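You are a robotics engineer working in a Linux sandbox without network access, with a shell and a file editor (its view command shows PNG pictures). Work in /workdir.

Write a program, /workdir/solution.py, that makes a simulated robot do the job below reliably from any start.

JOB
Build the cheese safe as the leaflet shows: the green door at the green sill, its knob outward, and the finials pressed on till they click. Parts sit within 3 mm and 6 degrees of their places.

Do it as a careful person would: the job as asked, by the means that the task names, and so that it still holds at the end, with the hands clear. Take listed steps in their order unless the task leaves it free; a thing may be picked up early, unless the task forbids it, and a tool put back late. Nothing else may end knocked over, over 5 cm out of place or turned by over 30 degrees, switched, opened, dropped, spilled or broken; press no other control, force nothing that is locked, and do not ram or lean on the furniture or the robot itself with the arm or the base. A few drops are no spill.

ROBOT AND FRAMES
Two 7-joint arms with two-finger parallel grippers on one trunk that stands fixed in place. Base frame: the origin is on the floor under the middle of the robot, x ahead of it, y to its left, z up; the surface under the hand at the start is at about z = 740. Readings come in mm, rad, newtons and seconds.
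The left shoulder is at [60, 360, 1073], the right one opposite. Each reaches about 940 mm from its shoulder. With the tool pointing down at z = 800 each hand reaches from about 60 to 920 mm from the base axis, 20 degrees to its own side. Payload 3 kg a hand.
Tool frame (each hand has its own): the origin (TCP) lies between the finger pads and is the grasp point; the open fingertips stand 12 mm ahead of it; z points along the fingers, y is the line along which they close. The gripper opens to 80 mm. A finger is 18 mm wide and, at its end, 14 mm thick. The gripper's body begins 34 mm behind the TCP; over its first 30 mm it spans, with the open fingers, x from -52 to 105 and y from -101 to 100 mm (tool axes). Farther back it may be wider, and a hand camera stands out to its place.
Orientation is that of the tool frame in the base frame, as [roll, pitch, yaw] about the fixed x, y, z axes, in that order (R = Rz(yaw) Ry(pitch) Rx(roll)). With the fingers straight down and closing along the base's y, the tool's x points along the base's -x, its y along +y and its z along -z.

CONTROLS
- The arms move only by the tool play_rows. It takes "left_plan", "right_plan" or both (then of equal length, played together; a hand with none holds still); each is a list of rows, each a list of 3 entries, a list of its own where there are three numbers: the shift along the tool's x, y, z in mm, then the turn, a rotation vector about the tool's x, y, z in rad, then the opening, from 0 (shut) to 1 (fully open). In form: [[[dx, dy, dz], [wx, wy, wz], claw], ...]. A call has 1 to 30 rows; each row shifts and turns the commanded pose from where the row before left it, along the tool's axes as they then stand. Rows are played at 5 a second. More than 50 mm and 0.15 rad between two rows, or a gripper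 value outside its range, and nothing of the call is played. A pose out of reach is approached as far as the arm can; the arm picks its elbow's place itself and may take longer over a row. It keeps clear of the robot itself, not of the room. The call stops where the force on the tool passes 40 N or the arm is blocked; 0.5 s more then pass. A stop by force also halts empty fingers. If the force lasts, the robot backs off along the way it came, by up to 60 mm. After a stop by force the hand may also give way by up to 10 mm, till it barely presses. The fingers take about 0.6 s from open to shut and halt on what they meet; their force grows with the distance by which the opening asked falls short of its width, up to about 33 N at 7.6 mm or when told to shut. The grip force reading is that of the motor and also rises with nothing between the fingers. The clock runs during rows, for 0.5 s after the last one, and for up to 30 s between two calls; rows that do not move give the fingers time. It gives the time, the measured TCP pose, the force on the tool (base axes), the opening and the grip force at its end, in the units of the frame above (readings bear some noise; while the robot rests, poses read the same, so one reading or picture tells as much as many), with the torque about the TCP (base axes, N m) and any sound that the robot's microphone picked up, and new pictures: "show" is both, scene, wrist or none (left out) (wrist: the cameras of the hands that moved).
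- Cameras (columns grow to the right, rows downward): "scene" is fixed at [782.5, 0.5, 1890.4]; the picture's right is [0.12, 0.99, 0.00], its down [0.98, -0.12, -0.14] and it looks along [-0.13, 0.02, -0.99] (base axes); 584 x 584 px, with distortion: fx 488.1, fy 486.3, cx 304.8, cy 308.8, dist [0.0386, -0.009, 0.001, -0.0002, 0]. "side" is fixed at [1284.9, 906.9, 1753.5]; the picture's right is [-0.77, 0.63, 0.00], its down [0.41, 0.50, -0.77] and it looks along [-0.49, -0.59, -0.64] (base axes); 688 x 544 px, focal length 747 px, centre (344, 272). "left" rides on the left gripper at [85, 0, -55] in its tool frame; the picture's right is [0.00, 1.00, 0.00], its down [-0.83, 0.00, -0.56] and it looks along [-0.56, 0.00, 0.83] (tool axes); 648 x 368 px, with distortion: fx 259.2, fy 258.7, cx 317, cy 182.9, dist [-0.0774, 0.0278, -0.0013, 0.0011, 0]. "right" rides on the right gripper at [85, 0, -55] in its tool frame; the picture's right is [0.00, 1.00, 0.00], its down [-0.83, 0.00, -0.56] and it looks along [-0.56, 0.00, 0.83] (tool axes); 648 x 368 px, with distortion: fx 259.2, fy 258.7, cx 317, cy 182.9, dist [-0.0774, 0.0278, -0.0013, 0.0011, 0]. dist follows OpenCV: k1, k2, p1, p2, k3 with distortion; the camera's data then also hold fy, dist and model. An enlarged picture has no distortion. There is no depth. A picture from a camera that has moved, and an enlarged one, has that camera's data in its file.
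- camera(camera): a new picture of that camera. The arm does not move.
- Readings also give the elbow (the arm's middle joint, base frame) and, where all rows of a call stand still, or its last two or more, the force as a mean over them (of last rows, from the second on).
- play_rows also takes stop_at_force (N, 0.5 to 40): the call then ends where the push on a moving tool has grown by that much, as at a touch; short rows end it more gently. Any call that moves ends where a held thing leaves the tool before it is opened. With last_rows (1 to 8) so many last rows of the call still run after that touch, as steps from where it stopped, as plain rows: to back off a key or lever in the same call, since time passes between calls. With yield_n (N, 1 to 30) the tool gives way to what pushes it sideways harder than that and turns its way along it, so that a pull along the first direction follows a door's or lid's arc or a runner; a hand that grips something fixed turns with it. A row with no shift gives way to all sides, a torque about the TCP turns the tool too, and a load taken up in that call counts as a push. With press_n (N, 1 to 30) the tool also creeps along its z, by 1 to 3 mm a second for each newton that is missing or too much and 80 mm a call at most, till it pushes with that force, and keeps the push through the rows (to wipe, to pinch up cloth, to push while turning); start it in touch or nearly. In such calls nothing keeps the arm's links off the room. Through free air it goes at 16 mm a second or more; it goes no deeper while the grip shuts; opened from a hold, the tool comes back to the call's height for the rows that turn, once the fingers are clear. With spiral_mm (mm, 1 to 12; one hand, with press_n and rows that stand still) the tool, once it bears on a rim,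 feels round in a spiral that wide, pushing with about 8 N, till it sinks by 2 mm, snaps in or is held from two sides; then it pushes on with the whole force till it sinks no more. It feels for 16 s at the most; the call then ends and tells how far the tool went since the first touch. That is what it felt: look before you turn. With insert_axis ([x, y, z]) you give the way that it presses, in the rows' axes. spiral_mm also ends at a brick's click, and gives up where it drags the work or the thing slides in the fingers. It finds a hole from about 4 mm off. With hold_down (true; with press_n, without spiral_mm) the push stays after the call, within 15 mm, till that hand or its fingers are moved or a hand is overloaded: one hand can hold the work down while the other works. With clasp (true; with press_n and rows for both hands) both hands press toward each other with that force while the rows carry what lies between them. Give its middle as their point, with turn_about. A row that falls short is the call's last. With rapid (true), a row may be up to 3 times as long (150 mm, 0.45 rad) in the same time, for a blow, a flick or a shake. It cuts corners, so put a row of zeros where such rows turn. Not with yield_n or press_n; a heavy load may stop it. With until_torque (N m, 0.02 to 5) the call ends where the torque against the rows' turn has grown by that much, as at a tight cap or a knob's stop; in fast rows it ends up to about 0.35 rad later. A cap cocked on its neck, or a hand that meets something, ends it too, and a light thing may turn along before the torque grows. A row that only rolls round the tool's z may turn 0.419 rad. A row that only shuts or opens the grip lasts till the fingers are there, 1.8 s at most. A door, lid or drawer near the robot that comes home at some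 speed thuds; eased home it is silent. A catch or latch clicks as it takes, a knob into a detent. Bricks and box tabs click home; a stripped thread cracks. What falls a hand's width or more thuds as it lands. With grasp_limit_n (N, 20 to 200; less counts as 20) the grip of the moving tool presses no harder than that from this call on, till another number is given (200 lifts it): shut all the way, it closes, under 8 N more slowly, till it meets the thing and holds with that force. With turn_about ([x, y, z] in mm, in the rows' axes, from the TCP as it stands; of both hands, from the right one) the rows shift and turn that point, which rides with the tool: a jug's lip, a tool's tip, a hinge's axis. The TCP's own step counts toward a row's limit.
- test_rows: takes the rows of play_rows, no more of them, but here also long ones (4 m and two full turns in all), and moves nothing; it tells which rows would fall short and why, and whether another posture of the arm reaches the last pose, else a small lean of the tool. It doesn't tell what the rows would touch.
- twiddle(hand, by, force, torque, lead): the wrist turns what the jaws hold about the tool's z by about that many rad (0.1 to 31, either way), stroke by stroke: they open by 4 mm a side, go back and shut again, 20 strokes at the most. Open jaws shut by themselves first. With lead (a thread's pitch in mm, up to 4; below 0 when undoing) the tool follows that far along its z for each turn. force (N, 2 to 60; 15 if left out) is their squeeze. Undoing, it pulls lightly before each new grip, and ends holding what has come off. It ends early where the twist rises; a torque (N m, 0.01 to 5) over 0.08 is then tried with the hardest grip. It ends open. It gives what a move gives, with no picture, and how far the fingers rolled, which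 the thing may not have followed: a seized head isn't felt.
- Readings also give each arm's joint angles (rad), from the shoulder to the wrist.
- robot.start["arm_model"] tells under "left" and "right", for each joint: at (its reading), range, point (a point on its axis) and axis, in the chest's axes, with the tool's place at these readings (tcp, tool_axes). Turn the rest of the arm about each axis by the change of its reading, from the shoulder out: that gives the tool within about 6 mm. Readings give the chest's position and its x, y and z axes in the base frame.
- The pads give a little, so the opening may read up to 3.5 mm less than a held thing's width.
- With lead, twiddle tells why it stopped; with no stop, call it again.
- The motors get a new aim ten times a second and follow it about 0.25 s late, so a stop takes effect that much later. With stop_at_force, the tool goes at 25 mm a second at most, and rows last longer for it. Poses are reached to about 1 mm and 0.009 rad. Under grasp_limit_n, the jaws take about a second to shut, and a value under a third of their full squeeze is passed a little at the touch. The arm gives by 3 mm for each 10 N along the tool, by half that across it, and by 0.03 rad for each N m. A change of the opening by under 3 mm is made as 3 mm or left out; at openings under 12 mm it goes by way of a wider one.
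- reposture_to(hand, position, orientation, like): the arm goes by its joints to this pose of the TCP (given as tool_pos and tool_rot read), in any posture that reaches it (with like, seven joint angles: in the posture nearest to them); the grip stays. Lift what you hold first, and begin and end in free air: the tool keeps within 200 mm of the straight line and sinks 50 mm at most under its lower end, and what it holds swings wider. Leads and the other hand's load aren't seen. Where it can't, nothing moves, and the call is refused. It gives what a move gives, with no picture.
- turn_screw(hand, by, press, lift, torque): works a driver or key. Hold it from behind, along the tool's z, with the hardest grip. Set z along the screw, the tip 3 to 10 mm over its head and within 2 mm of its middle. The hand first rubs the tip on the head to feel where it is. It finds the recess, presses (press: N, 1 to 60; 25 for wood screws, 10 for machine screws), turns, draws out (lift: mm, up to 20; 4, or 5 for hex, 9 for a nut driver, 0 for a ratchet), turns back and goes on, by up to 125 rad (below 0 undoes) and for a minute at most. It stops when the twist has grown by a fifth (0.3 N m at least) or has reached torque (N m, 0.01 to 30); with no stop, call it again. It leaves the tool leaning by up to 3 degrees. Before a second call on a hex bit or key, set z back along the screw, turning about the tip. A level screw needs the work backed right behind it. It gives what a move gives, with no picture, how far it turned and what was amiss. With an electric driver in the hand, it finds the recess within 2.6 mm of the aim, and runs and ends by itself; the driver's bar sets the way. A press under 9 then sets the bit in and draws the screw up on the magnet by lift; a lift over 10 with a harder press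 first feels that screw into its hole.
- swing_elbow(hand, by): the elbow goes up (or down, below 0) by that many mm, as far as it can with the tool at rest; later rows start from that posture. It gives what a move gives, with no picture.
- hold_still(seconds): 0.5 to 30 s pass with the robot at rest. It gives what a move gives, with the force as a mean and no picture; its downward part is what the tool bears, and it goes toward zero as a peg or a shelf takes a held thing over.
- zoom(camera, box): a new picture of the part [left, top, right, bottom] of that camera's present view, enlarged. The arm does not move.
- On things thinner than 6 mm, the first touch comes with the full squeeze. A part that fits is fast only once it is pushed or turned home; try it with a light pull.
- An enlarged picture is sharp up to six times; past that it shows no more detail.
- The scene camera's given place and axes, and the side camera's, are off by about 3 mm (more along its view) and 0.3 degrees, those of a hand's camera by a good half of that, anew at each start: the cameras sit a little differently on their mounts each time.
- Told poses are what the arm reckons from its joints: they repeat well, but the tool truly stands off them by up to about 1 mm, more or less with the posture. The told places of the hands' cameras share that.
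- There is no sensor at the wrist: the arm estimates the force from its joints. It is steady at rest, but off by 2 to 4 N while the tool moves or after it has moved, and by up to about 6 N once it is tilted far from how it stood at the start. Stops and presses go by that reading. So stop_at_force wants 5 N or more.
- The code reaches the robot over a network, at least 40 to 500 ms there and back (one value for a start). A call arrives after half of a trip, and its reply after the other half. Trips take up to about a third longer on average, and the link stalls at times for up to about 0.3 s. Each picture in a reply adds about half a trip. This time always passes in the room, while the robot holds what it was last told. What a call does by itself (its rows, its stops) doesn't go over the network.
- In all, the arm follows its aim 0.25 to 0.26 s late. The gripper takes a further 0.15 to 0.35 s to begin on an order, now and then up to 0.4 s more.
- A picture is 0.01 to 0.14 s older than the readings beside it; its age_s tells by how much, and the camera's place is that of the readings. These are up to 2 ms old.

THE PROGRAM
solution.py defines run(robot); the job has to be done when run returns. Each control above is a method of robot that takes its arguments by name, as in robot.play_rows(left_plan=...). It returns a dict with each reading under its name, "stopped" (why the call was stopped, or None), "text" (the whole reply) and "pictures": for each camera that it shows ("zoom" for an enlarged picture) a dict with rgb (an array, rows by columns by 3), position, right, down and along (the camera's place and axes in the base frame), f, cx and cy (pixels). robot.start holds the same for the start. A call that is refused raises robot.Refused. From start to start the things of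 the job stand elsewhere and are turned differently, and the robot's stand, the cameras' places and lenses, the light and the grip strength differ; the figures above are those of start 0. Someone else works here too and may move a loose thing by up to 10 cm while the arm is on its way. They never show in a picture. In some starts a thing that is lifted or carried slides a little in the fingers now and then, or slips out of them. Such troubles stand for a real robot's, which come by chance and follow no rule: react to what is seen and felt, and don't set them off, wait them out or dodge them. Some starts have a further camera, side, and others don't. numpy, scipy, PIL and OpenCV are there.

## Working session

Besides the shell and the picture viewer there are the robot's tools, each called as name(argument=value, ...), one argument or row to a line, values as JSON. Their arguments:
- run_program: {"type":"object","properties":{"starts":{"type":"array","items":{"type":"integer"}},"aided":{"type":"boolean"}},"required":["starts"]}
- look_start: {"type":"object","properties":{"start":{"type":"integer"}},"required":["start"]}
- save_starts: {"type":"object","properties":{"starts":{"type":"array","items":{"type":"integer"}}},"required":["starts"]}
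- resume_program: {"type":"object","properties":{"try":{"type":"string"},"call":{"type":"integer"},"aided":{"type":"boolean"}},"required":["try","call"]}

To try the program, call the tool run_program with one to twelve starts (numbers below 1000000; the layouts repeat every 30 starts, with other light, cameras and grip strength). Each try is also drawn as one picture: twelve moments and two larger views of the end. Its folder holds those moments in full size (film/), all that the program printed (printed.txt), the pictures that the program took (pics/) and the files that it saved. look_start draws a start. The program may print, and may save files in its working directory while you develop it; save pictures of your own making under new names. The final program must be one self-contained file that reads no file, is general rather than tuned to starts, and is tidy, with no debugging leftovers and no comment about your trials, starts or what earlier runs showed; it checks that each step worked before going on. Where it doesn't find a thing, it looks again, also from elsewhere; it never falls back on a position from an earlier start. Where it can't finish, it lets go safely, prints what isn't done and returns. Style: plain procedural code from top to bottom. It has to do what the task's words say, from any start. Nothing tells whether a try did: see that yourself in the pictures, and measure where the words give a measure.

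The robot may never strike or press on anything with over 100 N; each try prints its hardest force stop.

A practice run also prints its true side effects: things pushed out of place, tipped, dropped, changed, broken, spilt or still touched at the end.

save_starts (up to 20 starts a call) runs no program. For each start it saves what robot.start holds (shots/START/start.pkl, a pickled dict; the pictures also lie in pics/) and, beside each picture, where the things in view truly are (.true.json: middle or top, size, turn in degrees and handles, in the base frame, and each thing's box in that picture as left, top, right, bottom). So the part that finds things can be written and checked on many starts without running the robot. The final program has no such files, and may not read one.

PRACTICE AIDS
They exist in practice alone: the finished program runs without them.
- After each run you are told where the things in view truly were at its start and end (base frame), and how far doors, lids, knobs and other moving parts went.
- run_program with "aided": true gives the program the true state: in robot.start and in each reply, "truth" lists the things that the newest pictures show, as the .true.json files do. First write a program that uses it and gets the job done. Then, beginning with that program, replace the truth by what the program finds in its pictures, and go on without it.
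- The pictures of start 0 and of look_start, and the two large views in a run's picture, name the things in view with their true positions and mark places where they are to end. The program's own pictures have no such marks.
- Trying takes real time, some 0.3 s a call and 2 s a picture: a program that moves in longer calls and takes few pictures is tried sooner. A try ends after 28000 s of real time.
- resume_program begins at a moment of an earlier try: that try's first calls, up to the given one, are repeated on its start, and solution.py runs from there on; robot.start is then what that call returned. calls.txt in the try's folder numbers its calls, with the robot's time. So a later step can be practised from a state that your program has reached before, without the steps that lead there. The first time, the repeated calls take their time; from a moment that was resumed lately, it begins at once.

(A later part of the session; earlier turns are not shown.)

```bash
cd /workdir && cat src/e_motion.py
```

```text
# ---------------------------------------------------------------- moving and looking

FAST, SLOW, GENTLE = 45.0, 9.0, 3.0   # mm a row


class Trouble(Exception):
    """A step did not go as it should."""


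def reading(hand, what):
    return STATE["reading"][f"{hand}_{what}"]


def tool(hand):
    return frame(Rotation.from_euler("xyz", reading(hand, "tool_rot")).as_matrix(), reading(hand, "tool_pos"))


def set_pose(name, pose):
    """Notes where a thing is, and takes along what it bears."""
    change = pose @ inverse(THINGS[name]["pose"])
    THINGS[name]["pose"] = pose
    for other, thing in THINGS.items():
        if thing["on"] == name:
            set_pose(other, change @ thing["pose"])


def lose(name):
    """Forgets where a thing is, but for where to begin looking."""
    STATE["lost at"][name] = THINGS.pop(name)["pose"]


def held_by(hand):
    return next((name for name, thing in THINGS.items() if thing["on"] == hand), None)


def note(hand, reply, aim=None):
    """Takes in a reply. Rows start from the commanded pose, which readings tell only roughly, so it is reckoned along."""
    before = tool(hand)
    STATE["reading"] = reply
    STATE["clicks"] += any(word in str(reply.get("heard")) for word in ("snap", "click"))
    now, held = tool(hand), held_by(hand)
    if held:
        set_pose(held, now @ inverse(before) @ THINGS[held]["pose"])
    if aim is None or np.abs(now[:3, 3] - aim[:3, 3]).max() > 1.1 or apart(now, aim)[1] > 0.8:
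        STATE["aim"][hand] = now
    else:
        STATE["aim"][hand] = shift(*(0.2 * (now[:3, 3] - aim[:3, 3]))) @ aim
    if held and reading(hand, "width") < 0.8:
        lose(held)
        raise Trouble(f"the {held} slipped out of the fingers")


def play(hand, poses, step=FAST, rests=1, **options):
    """Leads the tool through the poses; gives why it was stopped, or None."""
    claw, at, rows, aims = STATE["opening"][hand] / OPEN, STATE["aim"][hand], [], []
    for pose in poses:
        mm, degrees = apart(at, pose)
        count = int(max(1, np.ceil(mm / step), np.ceil(degrees / min(step / 4, 8))))
        way, spin = (pose[:3, 3] - at[:3, 3]) / count, rotvec(at[:3, :3].T @ pose[:3, :3]) / count
        for _ in range(count):
            rows.append([(at[:3, :3].T @ way).tolist(), spin.tolist(), claw])
            at = frame(at[:3, :3] @ Rotation.from_rotvec(spin).as_matrix(), at[:3, 3] + way)
            aims.append(at)
    rows += [[[0, 0, 0], [0, 0, 0], claw]] * rests
    aims += [at] * rests
    for first in range(0, len(rows), 30):
        reply = STATE["robot"].play_rows(**{f"{hand}_plan": rows[first:first + 30]}, **options)
        note(hand, reply, None if reply["stopped"] else aims[first:first + 30][-1])
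        if reply["stopped"]:
            return reply["stopped"]
    return None


def reaches(hand, poses):
    """Whether the arm says that it can follow the poses from where it stands."""
    steps = [inverse(a) @ b for a, b in zip([STATE["aim"][hand], *poses], poses)]
    reply = STATE["robot"].test_rows(**{f"{hand}_plan": [[s[:3, 3].tolist(), rotvec(s[:3, :3]).tolist(), 1] for s in steps]})
    return "every row is in reach" in reply["text"]


def move(hand, *poses, step=FAST):
    """A move through free air."""
    stopped = play(hand, poses, step)
    if not stopped and apart(tool(hand), poses[-1])[0] > 3:
        stopped = play(hand, poses[-1:], step)
    if stopped or apart(tool(hand), poses[-1])[0] > 6:
        raise Trouble(f"the {hand} hand did not get where it should: {stopped or 'it fell short'}")


def feel_to(hand, pose, force, step=4.0):
    """A slow move that ends at a touch; gives how many mm were left."""
    play(hand, [pose], step, stop_at_force=force)
    return apart(tool(hand), pose)[0]


def set_jaws(hand, opening):
    STATE["opening"][hand] = opening
    if play(hand, [], rests=2):
        play(hand, [], rests=2)


def rise(hand, z, step=FAST):
    if STATE["aim"][hand][2, 3] < z - 1:
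        move(hand, at_height(STATE["aim"][hand], z), step=step)


def reposture(hand, pose, posture):
    """Goes by the joints to the pose, in about that posture; tells whether the arm found a way."""
    try:
        note(hand, STATE["robot"].reposture_to(hand=hand, position=pose[:3, 3].tolist(), orientation=euler(pose), like=[float(q) for q in posture]))
    except STATE["robot"].Refused:
        return False
    return True


def travel(hand, pose, posture=None):
    """Takes a hand, high over everything, to a pose in a fresh posture; if need be, with its fingers down on the way."""
    start = STATE["aim"][hand]
    if start[2, 3] < aloft(hand, start)[2, 3] - 3:
        play(hand, [at_height(start, max(start[2, 3], CLEAR)), aloft(hand, start)])
    if tool(hand)[2, 3] < HIGH - 25:
        play(hand, [aloft(hand, start) @ turn("z", -30 * np.sign(reading(hand, "joint angles")[6] - REST_POSTURE[6]))])
    if tool(hand)[2, 3] < HIGH - 25:
        raise Trouble(f"the {hand} hand cannot rise")
    if abs(reading(hand, "width") - STATE["opening"][hand]) > 5:
        set_jaws(hand, STATE["opening"][hand])
    if posture is None:
        postures, costs = postures_for(STATE["arm"][hand], pose[None])
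        posture = postures[0, costs.argmin()]
    if not reposture(hand, pose, posture):
        here, there = (along(-UP, end[:3, 3], np.cross(UP, end[:3, 1])) for end in (tool(hand), pose))
        for stop, like in ((here, reading(hand, "joint angles")), (there, posture), (pose, posture)):
            if not reposture(hand, stop, like):
                play(hand, [stop])
    if apart(tool(hand), pose)[0] > 6:
        raise Trouble(f"the {hand} hand did not get where it should: {STATE['reading']['stopped']}")


def park(hand):
    """Takes a hand out of the other's way, with its camera toward the work."""
    pose = shift(370, 620 * SIDE[hand], HIGH + 90) @ turn("z", -70 * SIDE[hand]) @ DOWN @ turn("y", -30)
    if apart(tool(hand), pose)[0] > 20:
        travel(hand, pose)


def other_hand(hand):
    return HANDS[hand == "left"]


def camera_view(camera):
    """What the camera would see now, without a picture."""
    view = STATE["camera"][camera]
    return dict(view, pose=tool(camera) @ view["pose"]) if camera in HANDS else view


def look(camera, points=None):
    """A new picture; with points, an enlarged one of the part that holds them."""
    if points is None:
        picture = STATE["robot"].camera(camera=camera)["pictures"][camera]
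    else:
        view = camera_view(camera)
        pixels = np.clip(project(view, points), 0, view["size"])
        half = np.minimum(np.maximum(np.ptp(pixels, axis=0), view["size"] / 6) / 2, view["size"] / 2)
        middle = np.clip((pixels.min(0) + pixels.max(0)) / 2, half, view["size"] - half)
        corners = [int(round(v)) for v in (*(middle - half), *(middle + half))]
        picture = STATE["robot"].zoom(camera=camera, box=corners)["pictures"]["zoom"]
    view = as_view(picture, STATE["correction"].get(camera, (0, 0, 0)))
    view["hands"] = [b for hand in HANDS for b in placed(tool(hand), finger_boxes(reading(hand, "width")) + (PALM if hand != camera else []))]
    view["hiders"] = view["hands"] + [b for name in map(held_by, HANDS) if name for b in boxes_of(name)]
    return view


def look_round(points, count, hands=HANDS, stereo=False):
    """Enlarged pictures of the points from several sides, by the hand that gets there most easily.
    With stereo, two more are taken a little aside of each."""
    middle, obstacles = points.mean(0), obstacles_but()
    poses = np.array([shift(middle[0], middle[1], max(HIGH, middle[2] + 170)) @ turn("z", yaw) @ shift(-back, 0, 0) @ DOWN
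                      for yaw in range(0, 360, 30) for back in ((100, 160) if stereo else (-20, 40, 120))])
    eyes = carry_each(poses, STATE["camera"]["left"]["pose"][:3, 3])
    blockers = [b for b in obstacles if not hidden(middle, middle[None] + 1e-3, [(b[0], b[1] + 8)])[0]]
    unseen = np.array([hidden(eye, (points + middle) / 2, blockers).mean() for eye in eyes])
    costs = {hand: pose_costs(hand, poses, OPEN, obstacles) + 6 * unseen + variety(len(poses)) for hand in hands}
    hand = min(hands, key=lambda h: np.sort(np.minimum(costs[h], 9))[:12].sum())
    cost, views = costs[hand], []
    park(other_hand(hand))
    STATE["opening"][hand] = OPEN
    for _ in range(count):
        best = np.argmin(cost + np.array([apart(tool(hand), pose)[1] for pose in poses]) / 400)
        if not np.isfinite(cost[best]):
            raise Trouble("no hand can look there")
        travel(hand, poses[best])
        views.append(look(hand, points))
        for step in (shift(-40, 0, 0), shift(0, 40 * SIDE[hand], 0)) if stereo else ():
            play(hand, [step @ poses[best]])
            views.append(look(hand, points))
        cost = cost + 20 * np.maximum(0.55 - np.linalg.norm(unit(eyes - middle) - unit(eyes[best] - middle), axis=1), 0)
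    return views


def look_across(hand, points, normal):
    """An enlarged picture of the points from the hand's own side of the table, as nearly along the normal as it can be had."""
    middle = points.mean(0)
    poses = np.array([shift(middle[0], middle[1], HIGH + 90) @ turn("z", -yaw * SIDE[hand]) @ shift(-400, 0, 0) @ DOWN @ turn("y", -25)
                      for yaw in range(50, 121, 10)])
    cost = pose_costs(hand, poses, OPEN, obstacles_but()) - 8 * np.abs(unit((poses[:, :3, 3] - middle) * [1, 1, 0]) @ normal)
    if np.isfinite(cost.min()) and apart(tool(hand), poses[cost.argmin()])[0] > 30:
        with suppress(Trouble):
            travel(hand, poses[cost.argmin()])
    return look(hand, points)


def calibrate(hand):
    """Finds from the hand's own fingers how far its camera sits off the told place."""
    model = shape([(FINGER_EDGES + [0, reading(hand, "width") / 2, 0]) * [1, side, 1] for side in (-1, 1)])
    view = look(hand, carry(tool(hand), np.concatenate([model["edges"][:, 0] + d for d in (-6, 6)])))
    seen, support = fit([dict(view, hiders=[])], model, tool(hand), (5, 5, 5, 0, 0, 0))
    if support > 0.45:
        STATE["correction"][hand] = (tool(hand)[:3, 3] - seen[:3, 3]) @ view["pose"][:3, :3]


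def begin(robot):
    STATE.update(robot=robot, reading=robot.start, correction={}, camera={}, clicks=0, setbacks=0, dice=np.random.default_rng(0))
    THINGS.clear()
    STATE["arm"] = {hand: arm_model(robot.start, hand) for hand in HANDS}
    STATE["aim"] = {hand: tool(hand) for hand in HANDS}
    STATE["opening"] = {hand: OPEN for hand in HANDS}
    STATE["lost at"] = {}
    for camera, picture in robot.start["pictures"].items():
        view = as_view(picture)
        STATE["camera"][camera] = dict(view, pose=inverse(tool(camera)) @ view["pose"]) if camera in HANDS else view
```

```bash
cd /workdir && cat src/f_find.py
```

```text
# ---------------------------------------------------------------- finding the things

PARTS = [f"post {k}" for k in (1, 2, 3, 4)] + [f"panel {k}" for k in (1, 2, 3)] + ["door", "roof"] + [f"finial {k}" for k in (1, 2, 3, 4)]
FLAT = ("panel", "door")
ROOF_TOP = POST_HIGH + ROOF_THICK
# The places of the parts in the safe, and the turns that leave a part looking the same.
SEATS = {"post": [shift(x, y, 0) @ turn("z", 90 * k) for k, (x, y) in enumerate(CORNERS)],
         "panel": [turn("z", yaw) @ shift(PITCH, 0, 0) for yaw in (90, 180, 270)],
         "door": [shift(PITCH, 0, 0)],
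         "roof": [shift(0, 0, POST_HIGH)],
         "finial": [shift(x, y, ROOF_TOP) for x, y in CORNERS]}
TURNS = {"post": spins(360), "panel": spins(180), "door": spins(360), "roof": spins(90), "finial": spins(30)}
# How far a part may sit off in the fingers (tool axes, mm and degrees).
PLAY = {"post": (2.5, 1.5, 4, 1, 3, 1), "panel": (10, 1.5, 4, 1, 4, 1), "roof": (3, 2, 4, 2, 3.5, 4), "finial": (3, 2, 4, 2, 6, 2)}
# How each large thing is searched for: its shape, its height, its turns, and points on it of a known colour.
FULL_RACK = combined([(RACK, np.eye(4))] + [(model, shift(x, y, z)) for x in RACK_SLOTS for model, y, z in ((POST, 100, 26), (PANEL, -40, 12))])
SEARCHES = {
    "floor": (FLOOR, FLOOR_THICK, 360, [(97, y, 0) for y in range(-44, 45, 11)], cool),
    "roof": (ROOF, BOARD_THICK + 10, 90, [(x, y, 55) for x in (-7, 7) for y in (-7, 7)], green),
    "rack": (FULL_RACK, 0, 360, [(RACK_SLOTS[-1], y, 145) for y in range(-100, 21, 20)], green),
    "board": (BOARD, 0, 180, [], green),
    "leaflet": (LEAFLET, 0, 360, [(96 - 152 * k, y, 264 * k) for k in (0.1, 0.5, 0.9) for y in (-195, -100, 0, 100, 195)], white)}


def add_thing(name, pose, on=None):
    THINGS[name] = {"kind": name.split()[0], "pose": pose, "on": on}


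def named(*kinds):
    return [name for name, thing in THINGS.items() if thing["kind"] in kinds]


def built():
    return [name for name, thing in THINGS.items() if thing["on"] == "floor"]


def loose(kind):
    return [name for name in named(kind) if name not in built()]


def missing(*kinds):
    return [name for name in PARTS if name.split()[0] in kinds and name not in THINGS]


def upright(name):
    return lean(THINGS[name]["pose"]) < 8


def free_seats(kind):
    taken = [THINGS[name]["seat"] for name in named(kind) if name in built()]
    return [k for k in range(len(SEATS[kind])) if k not in taken]


def note_seat(name):
    """Counts a part as built if it sits in a free seat, and tells whether it does."""
    thing = THINGS[name]
    for k in free_seats(thing["kind"]):
        for pose in THINGS["floor"]["pose"] @ SEATS[thing["kind"]][k] @ TURNS[thing["kind"]]:
            mm, degrees = apart(pose, thing["pose"])
            if mm < 6 and degrees < 20:
                thing.update(pose=pose, on="floor", seat=k)
                return True
    return False


def boxes_but(*names):
    """The boxes of all things that stand about, but these."""
    return [b for name, thing in THINGS.items() if name not in names + ("leaflet",) and thing["on"] not in HANDS for b in boxes_of(name)]


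def laden(name):
    """The shape of a thing with all that it bears, and the boxes of the other things."""
    names = [other for other, thing in THINGS.items() if name in (other, thing["on"])]
    parts = [(SHAPES[THINGS[other]["kind"]], inverse(THINGS[name]["pose"]) @ THINGS[other]["pose"]) for other in names]
    return combined(parts), boxes_but(*names)


def ground(point, reach):
    """The corners of the room over the table round a point."""
    return corners_of([box(point[0] + np.array([-reach, reach]), point[1] + np.array([-reach, reach]), (TABLE, TABLE + 60))])


def survey(round_number):
    """Pictures of the whole table from both hands, which then stand aside, and from the fixed cameras."""
    views = []
    for hand in HANDS:
        park(other_hand(hand))
        STATE["opening"][hand] = OPEN
        for x, yaw in ((520, 0), (660, -160)):
            travel(hand, shift(x, SIDE[hand] * (200 + 90 * (round_number % 3)), HIGH + 110) @ turn("z", SIDE[hand] * yaw) @ DOWN)
            views.append(look(hand))
        park(hand)
    return views + [look(camera) for camera in STATE["camera"] if camera not in HANDS]


def find(kind, views, near=None):
    """The pose of a large thing, or None."""
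    model, height, turns, marks, colour = SEARCHES[kind]
    found = []
    for guess in search(views, model, shift(0, 0, TABLE + height), range(0, turns, 3), marks, colour, near):
        pose, support = fit(views, model, guess, (8, 8, 3, 0, 0, 4))
        if support > 0.24 and (not marks or colour_at(views, carry(pose, marks), colour) > 0.35):
            found.append((support, at_height(pose, TABLE + height)))
    return max(found, key=lambda f: f[0])[1] if found else None


def find_kit(views, patient):
    """Finds the floor, the rack with its parts, the roof on its board and the leaflet."""
    poses = {kind: find(kind, views) for kind in ("floor", "roof", "rack")}
    for kind, radius in (("board", 130), ("leaflet", 400)):
        poses[kind] = None if poses["roof"] is None else find(kind, views, (poses["roof"][:3, 3], radius))
    for kind, pose in poses.items():
        if pose is None and (kind != "leaflet" or patient):
            raise Trouble(f"the {kind} was not found")
    if carry(inverse(poses["board"]), poses["roof"][:3, 3])[0] > 0:
        poses["board"] = poses["board"] @ turn("z", 180)
    for kind, pose in poses.items():
        if pose is not None:
            add_thing(kind, pose, "board" if kind == "roof" else None)
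    for k, x in enumerate(RACK_SLOTS, 1):
        add_thing(f"post {k}", poses["rack"] @ shift(x, 100, 26), "rack")
        add_thing(f"panel {k}" if k < 4 else "door", poses["rack"] @ shift(x, -40, 12), "rack")


def refit(name, views, spread, axes=None, starts=None, least=0.28):
    """Puts right what is noted of a thing that should be about where it was, or at one of the starts."""
    if THINGS[name]["on"] in HANDS:
        views = [dict(view, hiders=view["hands"]) for view in views]
    model, others = laden(name)
    pose, support = best_fit(views, model, starts or [THINGS[name]["pose"]], spread, axes, others)
    if support < least:
        raise Trouble(f"the {name} is not where it was")
    set_pose(name, pose)


def refit_bearer(name, views):
    """Puts right where the floor or the rack stands on the table."""
    set_pose(name, at_height(THINGS[name]["pose"], TABLE + SEARCHES[name][1]))
    refit(name, views, (5, 5, 2, 0, 0, 2.5), least=0.22)


def refit_held(name, views):
    """Finds how a held thing sits in the fingers; it may have slid down or tipped in them, and a panel may have swung."""
    thing, hand = THINGS[name], tool(THINGS[name]["on"])

    def starts(tips, slides, runs=(0,)):
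        return [raised(hand @ turn("y", tip) @ shift(run, 0, 0) @ inverse(hand) @ thing["pose"], -slide)
                for run in runs for slide in slides for tip in tips]

    if thing["kind"] not in FLAT:
        return refit(name, views, PLAY[thing["kind"]], hand, starts((0, -7, 7), (0, 7, 14, 21, 28)))
    try:
        refit(name, views, PLAY["panel"], hand, starts((0, -7, 7), (0, 7)), 0.38)
    except Trouble:
        refit(name, views, PLAY["panel"], hand, starts(sorted(range(-49, 50, 7), key=abs), (0, 8), (0, -17, 17)))


def in_step(view, name):
    """The view with its camera shifted so that it shows the thing where that is noted."""
    model, others = laden(name)
    pose, support = fit([view], model, THINGS[name]["pose"], (6, 6, 6, 0, 0, 0), None, others)
    return dict(view, pose=THINGS[name]["pose"] @ inverse(pose) @ view["pose"]) if support > 0.28 else view


def find_again(name, views):
    """Finds the floor, the rack or the board, with what it bears, anywhere near where it was."""
    pose, z = THINGS[name]["pose"], TABLE + SEARCHES[name][1]
    guesses = search(views, laden(name)[0], shift(0, 0, z), heading(pose) + np.arange(-42, 43, 3), near=(pose[:3, 3], 150))
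    refit(name, views, (8, 8, 3, 0, 0, 4), None, [pose, *guesses], 0.22)
    set_pose(name, at_height(THINGS[name]["pose"], z))


def read_grooves(name, views):
    """Fits an upright post and finds which way its grooves face."""
    pose, others = THINGS[name]["pose"], boxes_but(name)
    fits = [[fit([view], POST, pose @ spin, (6, 6, 1, 0, 0, 3), None, others) for view in views] for spin in spins(90)]
    best = max(fits, key=lambda found: sum(agreement([view], POST, f[0], others) for view, f in zip(views, found)))
    pose, support = max(best, key=lambda f: f[1])
    if support < 0.28:
        lose(name)
        raise Trouble(f"the {name} is not where it was")
    THINGS[name].update(pose=pose, read=True)


def top_under(points):
    """The height of the floor, the roof, the rack, the board or the table under each point."""
    tops = np.full(np.shape(points)[:-1], TABLE)
    for pose, half in [b for name in named("floor", "roof", "rack", "board") for b in boxes_of(name, "boxes")]:
        local = carry(inverse(pose), points)
        tops = np.where((np.abs(local[..., :2]) < half[:2]).all(-1) & (local[..., 2] > 0), np.maximum(tops, pose[2, 3] + half[2]), tops)
    return tops


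def at_rest(pose):
    """A post's pose with its height and lean put right, if it stands or lies on something level."""
    if lean(pose) < 3:
        return levelled(pose)
    middle = pose @ POST_MIDDLE
    z = top_under(carry(pose, [(0, 0, 10), (0, 0, 70), (0, 0, 130)])).max() + 12
    lying = along(middle[:3, 2] * [1, 1, 0], (middle[0, 3], middle[1, 3], z), UP) @ spins(90)
    nearest = min(lying, key=lambda flat: apart(flat, middle)[1])
    return nearest @ inverse(POST_MIDDLE) if abs(lean(pose) - 90) < 3 and max(apart(nearest, middle)) < 12 else pose


def inspect_post(name, earlier=()):
    """Finds from close by how a post stands or lies."""
    views = [*earlier, *look_round(room_of(name, 20), 3)]
    pose, support = fit_post(views, THINGS[name]["pose"] @ POST_MIDDLE, boxes_but(name))
    if support < 0.25:
        lose(name)
        raise Trouble(f"the {name} is not where it was")
    THINGS[name].update(pose=at_rest(pose), read=True)
    note_seat(name)


def find_post(name):
    """Looks round the place where a post was lost for whatever is shaped like one."""
    last = STATE["lost at"][name] @ POST_MIDDLE
    middle = last[:3, 3] + (variety(3) - variety(3)) * 60
    views = look_round(ground(middle, 190), 3, stereo=True)
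    points = unexplained(np.vstack([surface_points(views[k:k + 3]) for k in (0, 3, 6)]), obstacles_but())
    bars = bars_in(points[np.linalg.norm((points - middle)[:, :2], axis=1) < 300], 3)
    pose, support = max((fit_post(views, bar, boxes_but()) for bar in [last] + [raised(bar, -7) for bar in bars]), key=lambda found: found[1])
    if support < 0.28:
        raise Trouble(f"the {name} was not found")
    add_thing(name, pose)
    inspect_post(name, views[::3])


def find_slab(name, overview):
    """Looks for a panel, the door or the roof where it was lost, in the rack, on the board and in the safe."""
    kind, last = name.split()[0], STATE["lost at"][name]
    places = [(THINGS["floor"]["pose"] @ SEATS[kind][k], None) for k in free_seats(kind)]
    if kind in FLAT:
        slots = [THINGS["rack"]["pose"] @ shift(x, -40, 12) for x in RACK_SLOTS]
        places += [(slot, "rack") for slot in slots if all(apart(slot, THINGS[other]["pose"])[0] > 30 for other in named(*FLAT))]
    elif find(kind, overview) is not None:
        places.append((find(kind, overview), "board"))
    for pose, bearer in sorted(places, key=lambda place: apart(place[0], last)[0]) + [(last, None)]:
        add_thing(name, pose, bearer)
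        with suppress(Trouble):
            starts = [pose @ turn("y", tip) for tip in (0, -7, 7)] + [raised(pose, height) for height in (8, 16, 24)]
            refit(name, look_round(room_of(name, 20), 2), (6, 6, 4, 2, 3, 4), None, starts, 0.32)
            note_seat(name)
            return
    del THINGS[name]
    raise Trouble(f"the {name} was not found")


def spot_finial(name, views):
    """Notes roughly where a finial is that is not known yet, if the views show one."""
    floor = THINGS["floor"]["pose"]
    greens = [b for other in named("door", "finial") for b in boxes_of(other)] + placed(floor, [box((89, 105), (-50, 50), (-1, 1))])
    greens = [(pose, half + 5) for pose, half in greens + placed(THINGS["roof"]["pose"], ROOF["bulk"][1:])]
    levels = [(0, None), (BOARD_THICK, None), (FLOOR_THICK + 6, None)] + [(FLOOR_THICK + ROOF_TOP, (floor[:3, 3], 135))] * ("roof" in built())
    score, spot = max((green_spot(views, TABLE + z + FINIAL_MIDDLE[2], obstacles_but(), greens, near) for z, near in levels), key=lambda found: found[0])
    if score > 0.36:
        add_thing(name, shift(*(spot - FINIAL_MIDDLE)))


def find_finial(name, overview):
    """Looks for a finial all over the table, and from close by where it was lost or round the safe."""
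    if name not in STATE["lost at"]:
        spot_finial(name, overview)
    if name not in THINGS:
        place = STATE["lost at"].get(name, THINGS["floor"]["pose"])[:3, 3]
        spot_finial(name, overview + look_round(ground(place, 200), 3))


def rest_finial(name):
    """Puts right the height and the lean of a finial that stands or lies on something level."""
    pose = THINGS[name]["pose"]
    middle, axis = carry(pose, FINIAL_MIDDLE), pose[:3, 2]
    level_axis, height = (UP, FINIAL_MIDDLE[2]) if lean(pose) < 12 else (unit(axis * [1, 1, 0]), 12)
    z = top_under(middle) + height
    if axis @ level_axis > np.cos(12 * DEG) and abs(middle[2] - z) < 6:
        middle[2], axis = z, level_axis
    set_pose(name, along(axis, middle, -UP if axis[2] < 1 else (1, 0, 0)) @ shift(*-FINIAL_MIDDLE))


def inspect_finial(name):
    """Finds from two sides how a loose finial lies."""
    middle = carry(THINGS[name]["pose"], FINIAL_MIDDLE)
    pose = finial_in(look_round(middle + corners_of([box((-38, 38), (-38, 38), (-20, 20))]), 2), middle)
    if pose is None:
        lose(name)
        raise Trouble(f"the {name} is not where it was")
    set_pose(name, pose)
    rest_finial(name)
    note_seat(name)
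```

```bash
cd /workdir && sed -n 1,330p src/g_job.py
```

```text
# ---------------------------------------------------------------- the job

def grips_of(height, yaws, tilts, turns, thick, offset=0, cost=0):
    """Grips at a height on a thing's axis, offset toward the camera; tilt 0 is along that axis, and above 0 the camera dips."""
    return [(cost + min((tilt / 25) ** 2, 4), shift(0, 0, height) @ turn("z", yaw) @ DOWN @ shift(offset, 0, 0) @ turn("y", -tilt), turns, thick)
            for yaw in yaws for tilt in tilts]


def side_grips(height, yaws, tilts, turns, cost=0):
    """Grips from the side, short enough of the axis for the fingertips to clear what the thing lies on."""
    return [grip for sign in (-1, 1) for grip in grips_of(height, yaws, sign * np.array(tilts), turns, 24, sign * 5.5, cost)]


def askew(grips):
    """The grips, each also turned a little either way; the fingers turn the thing true as they shut."""
    return [(cost, grip, np.concatenate([turns @ grip @ turn("z", skew) @ inverse(grip) for skew in (0, -12, 12)]), thick + 3)
            for cost, grip, turns, thick in grips]


def slab_grips(kind, yaws):
    """The pads go under the top rail, beside the door's knob, so that the rail rests on them; failing that, on the rail."""
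    return (grips_of(112, yaws, (0, 8, -8, 14, -14), TURNS[kind], 2, 23)
            + grips_of(129, yaws, (0, 10, 20, -15, -30), TURNS[kind], 6, 23, 4))


def rough_grips(name):
    """Grips on a finial from above, at any angle to its axis."""
    pose = THINGS[name]["pose"]
    middle = inverse(pose) @ along(UP, carry(pose, FINIAL_MIDDLE), pose[:3, 2])
    return [(height + 3 * abs(np.sin(2 * yaw * DEG)) + (tilt / 30) ** 2, middle @ shift(0, 0, height) @ turn("z", yaw) @ DOWN @ turn("y", tilt),
             spins(360), FINIAL_HIGH * abs(np.sin(yaw * DEG)) + 24 * abs(np.cos(yaw * DEG)))
            for height in (5, 9) for yaw in range(0, 360, 30) for tilt in range(-45, 46, 15)]


SQUARE = (0, 90, 180, 270)
GRIPS = {"post": grips_of(135, SQUARE, (0, 15, -15, -30), TURNS["post"], 24),
         "panel": slab_grips("panel", (90,)),
         "door": slab_grips("door", (90, 270)),
         "roof": grips_of(32, (0,), (0, 15, -15, -30), TURNS["roof"], 26),
         "finial": grips_of(17, (0,), (0, 20, -20, -40), TURNS["finial"], 24) + grips_of(23, (0,), (0,), spins(15), 24, 0, 2)}
FALLEN_POST_GRIPS = [grip for height, tilts, cost in (
    (138, (20, 45, 60, 70, 80, 90), 5), (124, (45, 60, 75, 90), 4), (100, (60, 75, 90), 4), (60, (90, 105, 120), 1),
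    (35, (90, 105, 120), 0), (14, (90, 100, 110, 120, 135), 1), (2, (90, 100, 110, 120, 135), 2))
    for grip in side_grips(height, SQUARE, tilts, TURNS["post"], cost)]
HEMMED_POST_GRIPS = askew([grip for height in range(12, 133, 8) for grip in side_grips(height, SQUARE, (95, 108), TURNS["post"])])
LOW_POST_GRIPS = [grip for height in (8, 75) for grip in grips_of(height, SQUARE, (90, -90, 120, -120), TURNS["post"], 24)]
LYING_FINIAL_GRIPS = side_grips(16, (0,), (60, 70, 80, 90), spins(180))
UPENDED_FINIAL_GRIPS = side_grips(16, (0,), (120, 135, 150), spins(30))
LEDGES = [turn("z", yaw) @ shift(82, y, ROOF_TOP) for yaw in SQUARE for y in (-25, 0, 25)]
# How high over its seat a part may first touch, and from how high it is measured against the safe.
ENTRY = {"post": TENON, "panel": POST_HIGH, "door": POST_HIGH, "roof": PIN_TOP - POST_HIGH, "finial": PIN_TOP - ROOF_TOP}
HOVER = {"post": 60, "panel": PIN_TOP + 25, "door": PIN_TOP + 25, "roof": 45, "finial": 30}
PROBES = [(0, 0), (1.5, 0), (-1.5, 0), (0, 1.5), (0, -1.5), (3, 0), (-3, 0), (1.5, 1.5), (-1.5, -1.5), (1.5, -1.5), (-1.5, 1.5),
          (0, 3), (0, -3), (4.5, 0), (-4.5, 0)]
MEETING = shift(560, 0, TABLE + 420)   # where the hands pass a post
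ROUNDS = 40           # how often the work may be taken up again in all
PATIENCE = 8          # and how often without a part coming into place


def move_held(name, pose, step=FAST):
    """Moves the hand so that the thing it holds comes to the pose."""
    hand = THINGS[name]["on"]
    move(hand, pose @ inverse(THINGS[name]["pose"]) @ tool(hand), step=step)


def easiest(costs_of):
    """The hand and the choice that cost least; the other hand is parked."""
    costs = np.array([costs_of(hand) for hand in HANDS])
    if not np.isfinite(costs).any():
        raise Trouble("no hand reaches there")
    which, best = np.unravel_index((costs + variety(costs.shape)).argmin(), costs.shape)
    park(HANDS[1 - which])
    return HANDS[which], best


def approach(name, plans):
    """Goes over the thing for the first plan that the arm can follow, and gives that plan."""
    for plan in islice(plans, 10):
        hand = plan["hand"]
        park(other_hand(hand))
        STATE["opening"][hand] = plan["opening"]
        travel(hand, aloft(hand, plan["pick"]), plan["posture"])
        if reaches(hand, plan["path"]):
            return plan
    raise Trouble(f"there is no way to move the {name}")


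def last_look(name, hand):
    """Puts right where a thing is from just over it."""
    thing, views = THINGS[name], [look(hand, room_of(name, 10))]
    kind, axes = thing["kind"], frame(None, room_of(name).mean(0))
    if kind in FLAT:
        refit(name, views, (6, 6, 0.5, 0, 0, 4), axes, [thing["pose"] @ turn("y", tip) for tip in (0, -7, 7)])
        thing["pose"] = levelled(thing["pose"])
    else:
        refit(name, views, (6, 6, 2, 0, 0, 0 if kind == "finial" and upright(name) else 4), axes)
    if kind == "finial":
        rest_finial(name)
    if kind == "door" and agreement(views, KNOB, thing["pose"] @ turn("z", 180)) > max(agreement(views, KNOB, thing["pose"]), 0):
        thing["pose"] = thing["pose"] @ turn("z", 180)
        raise Trouble("the door's knob is on its other side")


def close_on(name, hand, pose, thick):
    if feel_to(hand, pose, 10) > 3:
        raise Trouble(f"the fingers met something near the {name}")
    set_jaws(hand, 0)
    if not max(min(thick, 24) - 5, 1) < reading(hand, "width") < thick + 3:
        raise Trouble(f"the fingers did not close on the {name}")


def take(name, plan):
    """Picks a thing up as planned and carries it over its goal."""
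    hand, thing = plan["hand"], THINGS[name]
    on_thing = inverse(thing["pose"]) @ plan["pick"]
    distance = room_of(name)[:, 2].max() + 32 - plan["pick"][2, 3]
    hover = backed(plan["pick"], distance)
    move(hand, at_height(hover, max(hover[2, 3], CLEAR)), hover, step=30)
    last_look(name, hand)
    pick = thing["pose"] @ on_thing
    move(hand, backed(pick, distance - 10), step=SLOW)
    close_on(name, hand, pick, plan["thick"])
    thing.update(way_back=dict(plan, home=inverse(THINGS["rack"]["pose"]) @ thing["pose"], bearer=thing["on"]), on=hand, pose=tool(hand) @ inverse(plan["grip"]))
    move(hand, raised(STATE["aim"][hand], 25), step=6)
    rise(hand, plan["high"])
    move(hand, *plan["across"])


def measure(name, bearer, seat, earlier=()):
    """Measures the held part and, unless that hides it, what is to bear it, in one picture."""
    hand, kind = THINGS[name]["on"], THINGS[name]["kind"]
    mouth = carry(THINGS[bearer]["pose"] @ seat, corners_of([box((-60, 60), (-60, 60), (0, ENTRY[kind]))]))
    views = [look(hand, np.vstack([room_of(name, 8), mouth]))]
    refit_held(name, views)
    if kind != "roof":
        refit_bearer(bearer, [*earlier, *views])
    return views


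def measure_panel(name, bearer):
    """Measures a held panel and what is to bear it. The other hand's camera sees its face; its own sees it
    edge-on, which tells best where it is sideways."""
    hand = THINGS[name]["on"]
    own = look(hand)
    refit_bearer(bearer, [own])
    across = look_across(other_hand(hand), np.vstack([room_of(name, 30), room_of(bearer)]), THINGS[name]["pose"][:3, 0])
    refit_held(name, [own, in_step(across, bearer)])
    refit(name, [own], (0, 3, 0, 2, 0, 1.5), tool(hand), least=0)


def between_posts(seat, hand):
    """A panel's seat put right to where the tops of its two posts are seen, as these may lean a little."""
    tops = []
    for end in carry(seat, [(0, -PITCH, 0), (0, PITCH, 0)]):
        post = min(named("post"), key=lambda name: np.linalg.norm(THINGS[name]["pose"][:3, 3] - end))
        pose = THINGS[post]["pose"]
        view = look(hand, carry(pose, corners_of([box((-25, 25), (-25, 25), (100, PIN_TOP))])))
        seen, support = fit([view], POST_TOP, pose, (3, 3, 0, 0, 0, 2), None, boxes_but(post))
        tops.append((seen if support > 0.4 else pose)[:3, 3])
    return along(UP, np.mean(tops, 0), np.cross(tops[1] - tops[0], UP))


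def come_over(name, pose):
    """Brings the held thing down exactly to a pose, and tells whether nothing was in its way.
    Friction leaves the arm a little off, but alike each time it comes down."""
    thing, hand = THINGS[name], THINGS[name]["on"]
    if feel_to(hand, pose @ inverse(thing["pose"]) @ tool(hand), 10) > 2.5:
        return False
    for _ in range(3):
        change = at_height(levelled(pose), 0) @ inverse(at_height(levelled(thing["pose"]), 0))
        if np.abs(carry(change, room_of(name)) - room_of(name)).max() < 0.4:
            break
        aim = change @ STATE["aim"][hand]
        move(hand, raised(aim, 6), aim, step=GENTLE)
    return True


def enters(name, bearer):
    """Lowers a held panel a little and looks whether both corners went down.
    One that catches turns it in the fingers, with a force too small to feel."""
    thing, hand = THINGS[name], THINGS[name]["on"]
    before = carry(thing["pose"], PANEL_FEET)
    if feel_to(hand, raised(STATE["aim"][hand], -12), 8, 2) > 3:
        return False
    measure_panel(name, bearer)
    return (before - carry(thing["pose"], PANEL_FEET))[:, 2].min() > 9.5


def lower(name, goal, entry, started=lambda: True):
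    """Lowers the held thing on to the goal and tells whether it got there; if not, it is lifted clear again."""
    thing, hand = THINGS[name], THINGS[name]["on"]
    if come_over(name, raised(goal, entry + 4)) and started():
        feel_to(hand, raised(STATE["aim"][hand], goal[2, 3] - thing["pose"][2, 3] - 9), 8)
    height = thing["pose"][2, 3] - goal[2, 3]
    if abs(height) > 6:
        move(hand, raised(STATE["aim"][hand], max(HOVER[thing["kind"]] - height, 6)), step=SLOW)
    if height < -6:
        raise Trouble(f"there is nothing under the {name}")
    return height < 6


def feel_in(name, bearer, seat, entry):
    """Brings a held post, roof or finial into a seat; after a miss it is measured again and tried a little aside."""
    hand, kind = THINGS[name]["on"], THINGS[name]["kind"]
    from_high = measure(name, bearer, seat)
    for attempt, (ahead, aside) in enumerate(PROBES[:1] + PROBES):
        if attempt < 2 or attempt % 2 == 0:
            move_held(name, raised(THINGS[bearer]["pose"] @ seat, HOVER[kind] + 7 * (attempt % 3)), 25)
            measure(name, bearer, seat, from_high if kind == "finial" else [])
        side = unit(tool(hand)[:3, 1] * [1, 1, 0])
        if lower(name, shift(*(ahead * np.cross(side, UP) + aside * side)) @ THINGS[bearer]["pose"] @ seat, entry):
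            return
    raise Trouble(f"the {name} would not go in")


def slide_in(name, bearer, seat, entry):
    """Brings a held panel into its grooves or its slot. It is measured from beside them, where it hides neither post."""
    thing, hand = THINGS[name], THINGS[name]["on"]
    for aside, ahead in PROBES:
        move_held(name, THINGS[bearer]["pose"] @ seat @ shift(40, 0, HOVER["panel"]), 25)
        measure_panel(name, bearer)
        goal = THINGS[bearer]["pose"] @ seat
        if gaps((goal @ inverse(thing["pose"]) @ tool(hand))[None], PALM, obstacles_but(name))[0] < 0 or lean(thing["pose"]) > 18:
            raise Trouble(f"the {name} has swung in the fingers")
        goal = (between_posts(goal, hand) if bearer == "floor" else goal) @ shift(aside, ahead, 0)
        move_held(name, raised(goal, HOVER["panel"]), 20)
        if lower(name, goal, entry, partial(enters, name, bearer)):
            return
    raise Trouble(f"the {name} would not go in")


def straighten(name, slot):
    """Stands a panel that has swung in the fingers on its low corner, beside its slot in the rack, and rolls it upright."""
    thing, hand = THINGS[name], THINGS[name]["on"]
    foot = PANEL_FEET[carry(thing["pose"], PANEL_FEET)[:, 2].argmin()]
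    inward = np.sign(carry(inverse(slot), THINGS["rack"]["pose"][:3, 3])[0])
    spot = carry(slot, foot + [20 * inward, 0, SLOT_DEEP])
    move(hand, shift(*(spot - carry(thing["pose"], foot)) * [1, 1, 0]) @ STATE["aim"][hand], step=20)
    if not 2 < feel_to(hand, raised(STATE["aim"][hand], spot[2] - carry(thing["pose"], foot)[2] - 10), 6) < 16:
        rise(hand, tool(hand)[2, 3] + 150, SLOW)
        raise Trouble(f"the {name} did not touch the rack where it should")
    corner, start = thing["pose"] @ shift(*foot), STATE["aim"][hand]
    rolled = sweep(corner, levelled(corner), 0, 12) @ inverse(corner)
    play(hand, [frame(start[:3, :3], point) for point in carry_each(rolled, start[:3, 3])], GENTLE, press_n=12)
    thing["pose"] = rolled[-1] @ corner @ shift(*-foot)
    move(hand, raised(STATE["aim"][hand], HOVER["panel"] - SLOT_DEEP), step=20)


def let_go(name, opening):
    hand = THINGS[name]["on"]
    THINGS[name]["on"] = None
    set_jaws(hand, opening)
    move(hand, backed(STATE["aim"][hand], 40), step=SLOW)


def bear_down(hand, force, clicks=np.inf):
    """Pushes down from a light touch, harder and harder, up to the force or till more than so many clicks were heard."""
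    touch = STATE["aim"][hand]
    for depth in range(2, 36, 2):
        if STATE["clicks"] > clicks or reading(hand, "force")[2] > force or play(hand, [raised(touch, -depth)], step=1.5):
            break
        STATE["aim"][hand] = raised(touch, -depth)


def press(hand, clicks, force):
    """Presses a finial, eases off again, and tells whether it has clicked."""
    touch = STATE["aim"][hand]
    bear_down(hand, force, clicks)
    play(hand, [touch], step=GENTLE)
    return STATE["clicks"] > clicks


def press_head(name):
    """Presses a finial that sits on its pin home with the shut fingertips."""
    head, clicks = carry(THINGS[name]["pose"], [0, 0, FINIAL_HIGH + 12]), STATE["clicks"]
    poses = np.concatenate([shift(*head) @ spins(30) @ DOWN @ turn("y", tilt) for tilt in (0, 15, -15, 30)])
    hand, best = easiest(lambda hand: pose_costs(hand, poses, 0, obstacles_but(name)) + np.repeat([0, 1, 1, 3], 12))
    STATE["opening"][hand] = 0
    travel(hand, aloft(hand, poses[best]))
    move(hand, raised(poses[best], 40), raised(poses[best], 15), step=25)
    feel_to(hand, raised(poses[best], -4), 6, GENTLE)
    THINGS[name]["clicked"] = press(hand, clicks, 40)
    move(hand, raised(STATE["aim"][hand], 30), step=SLOW)
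    if not THINGS[name]["clicked"]:
        raise Trouble(f"the {name} did not click")


def set_in(name, plan):
    """Puts the held part into its place in the safe, lets go and looks whether it sits there or has stuck higher up."""
    hand, thing, clicks = plan["hand"], THINGS[name], STATE["clicks"]
    kind = thing["kind"]
    seat = inverse(THINGS["floor"]["pose"]) @ plan["place"] @ inverse(plan["grip"])
    (slide_in if kind in FLAT else feel_in)(name, "floor", seat, ENTRY[kind])
    thing["clicked"] = kind == "finial" and press(hand, clicks, 30)
    let_go(name, plan["opening"])
    thing.update(pose=THINGS["floor"]["pose"] @ seat, read=False)
    starts = [raised(thing["pose"], height) for height in (0, *np.arange(10, min(ENTRY[kind], 30) + 5, 6))]
    views = [look(hand, room_of(name, 15))] + ([in_step(look(other_hand(hand), room_of(name, 60)), "floor")] if kind in FLAT else [])
    refit(name, views, (3, 3, 3, 1, 1, 0 if kind == "finial" else 2), None, starts, 0.2)
    if not note_seat(name):
        raise Trouble(f"the {name} does not sit in its place")
    STATE["setbacks"] = 0


def set_down(name, plan):
    """Sets a held finial down on the planned spot and looks how it has come to rest."""
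    hand, goal = plan["hand"], plan["place"] @ inverse(plan["grip"])
    move_held(name, raised(goal, 45), 25)
    if lean(goal) < 1:
        refit_held(name, [look(hand, room_of(name, 15))])
        if not lower(name, goal, 6):
            raise Trouble(f"something is in the way of the {name}")
    else:
        feel_to(hand, raised(STATE["aim"][hand], -53), 7)
    let_go(name, plan["opening"])
    inspect_finial(name)


def meeting_costs(hand, poses):
    """What it costs this hand to come to each pose, along its fingers and from its own side."""
    costs = sum(pose_costs(hand, poses @ shift(0, 0, -back), OPEN, obstacles_but()) for back in (0, 190))
    return np.where(poses[:, 1, 2] * SIDE[hand] < 0.1, costs + 2 * poses[:, 2, 2] ** 2, np.inf)


def setting_costs(hand, poses):
    """What it costs this hand to come down on each pose with a post."""
    return sum(pose_costs(hand, raised(poses, height), 44, obstacles_but()) for height in (0, 190))
```

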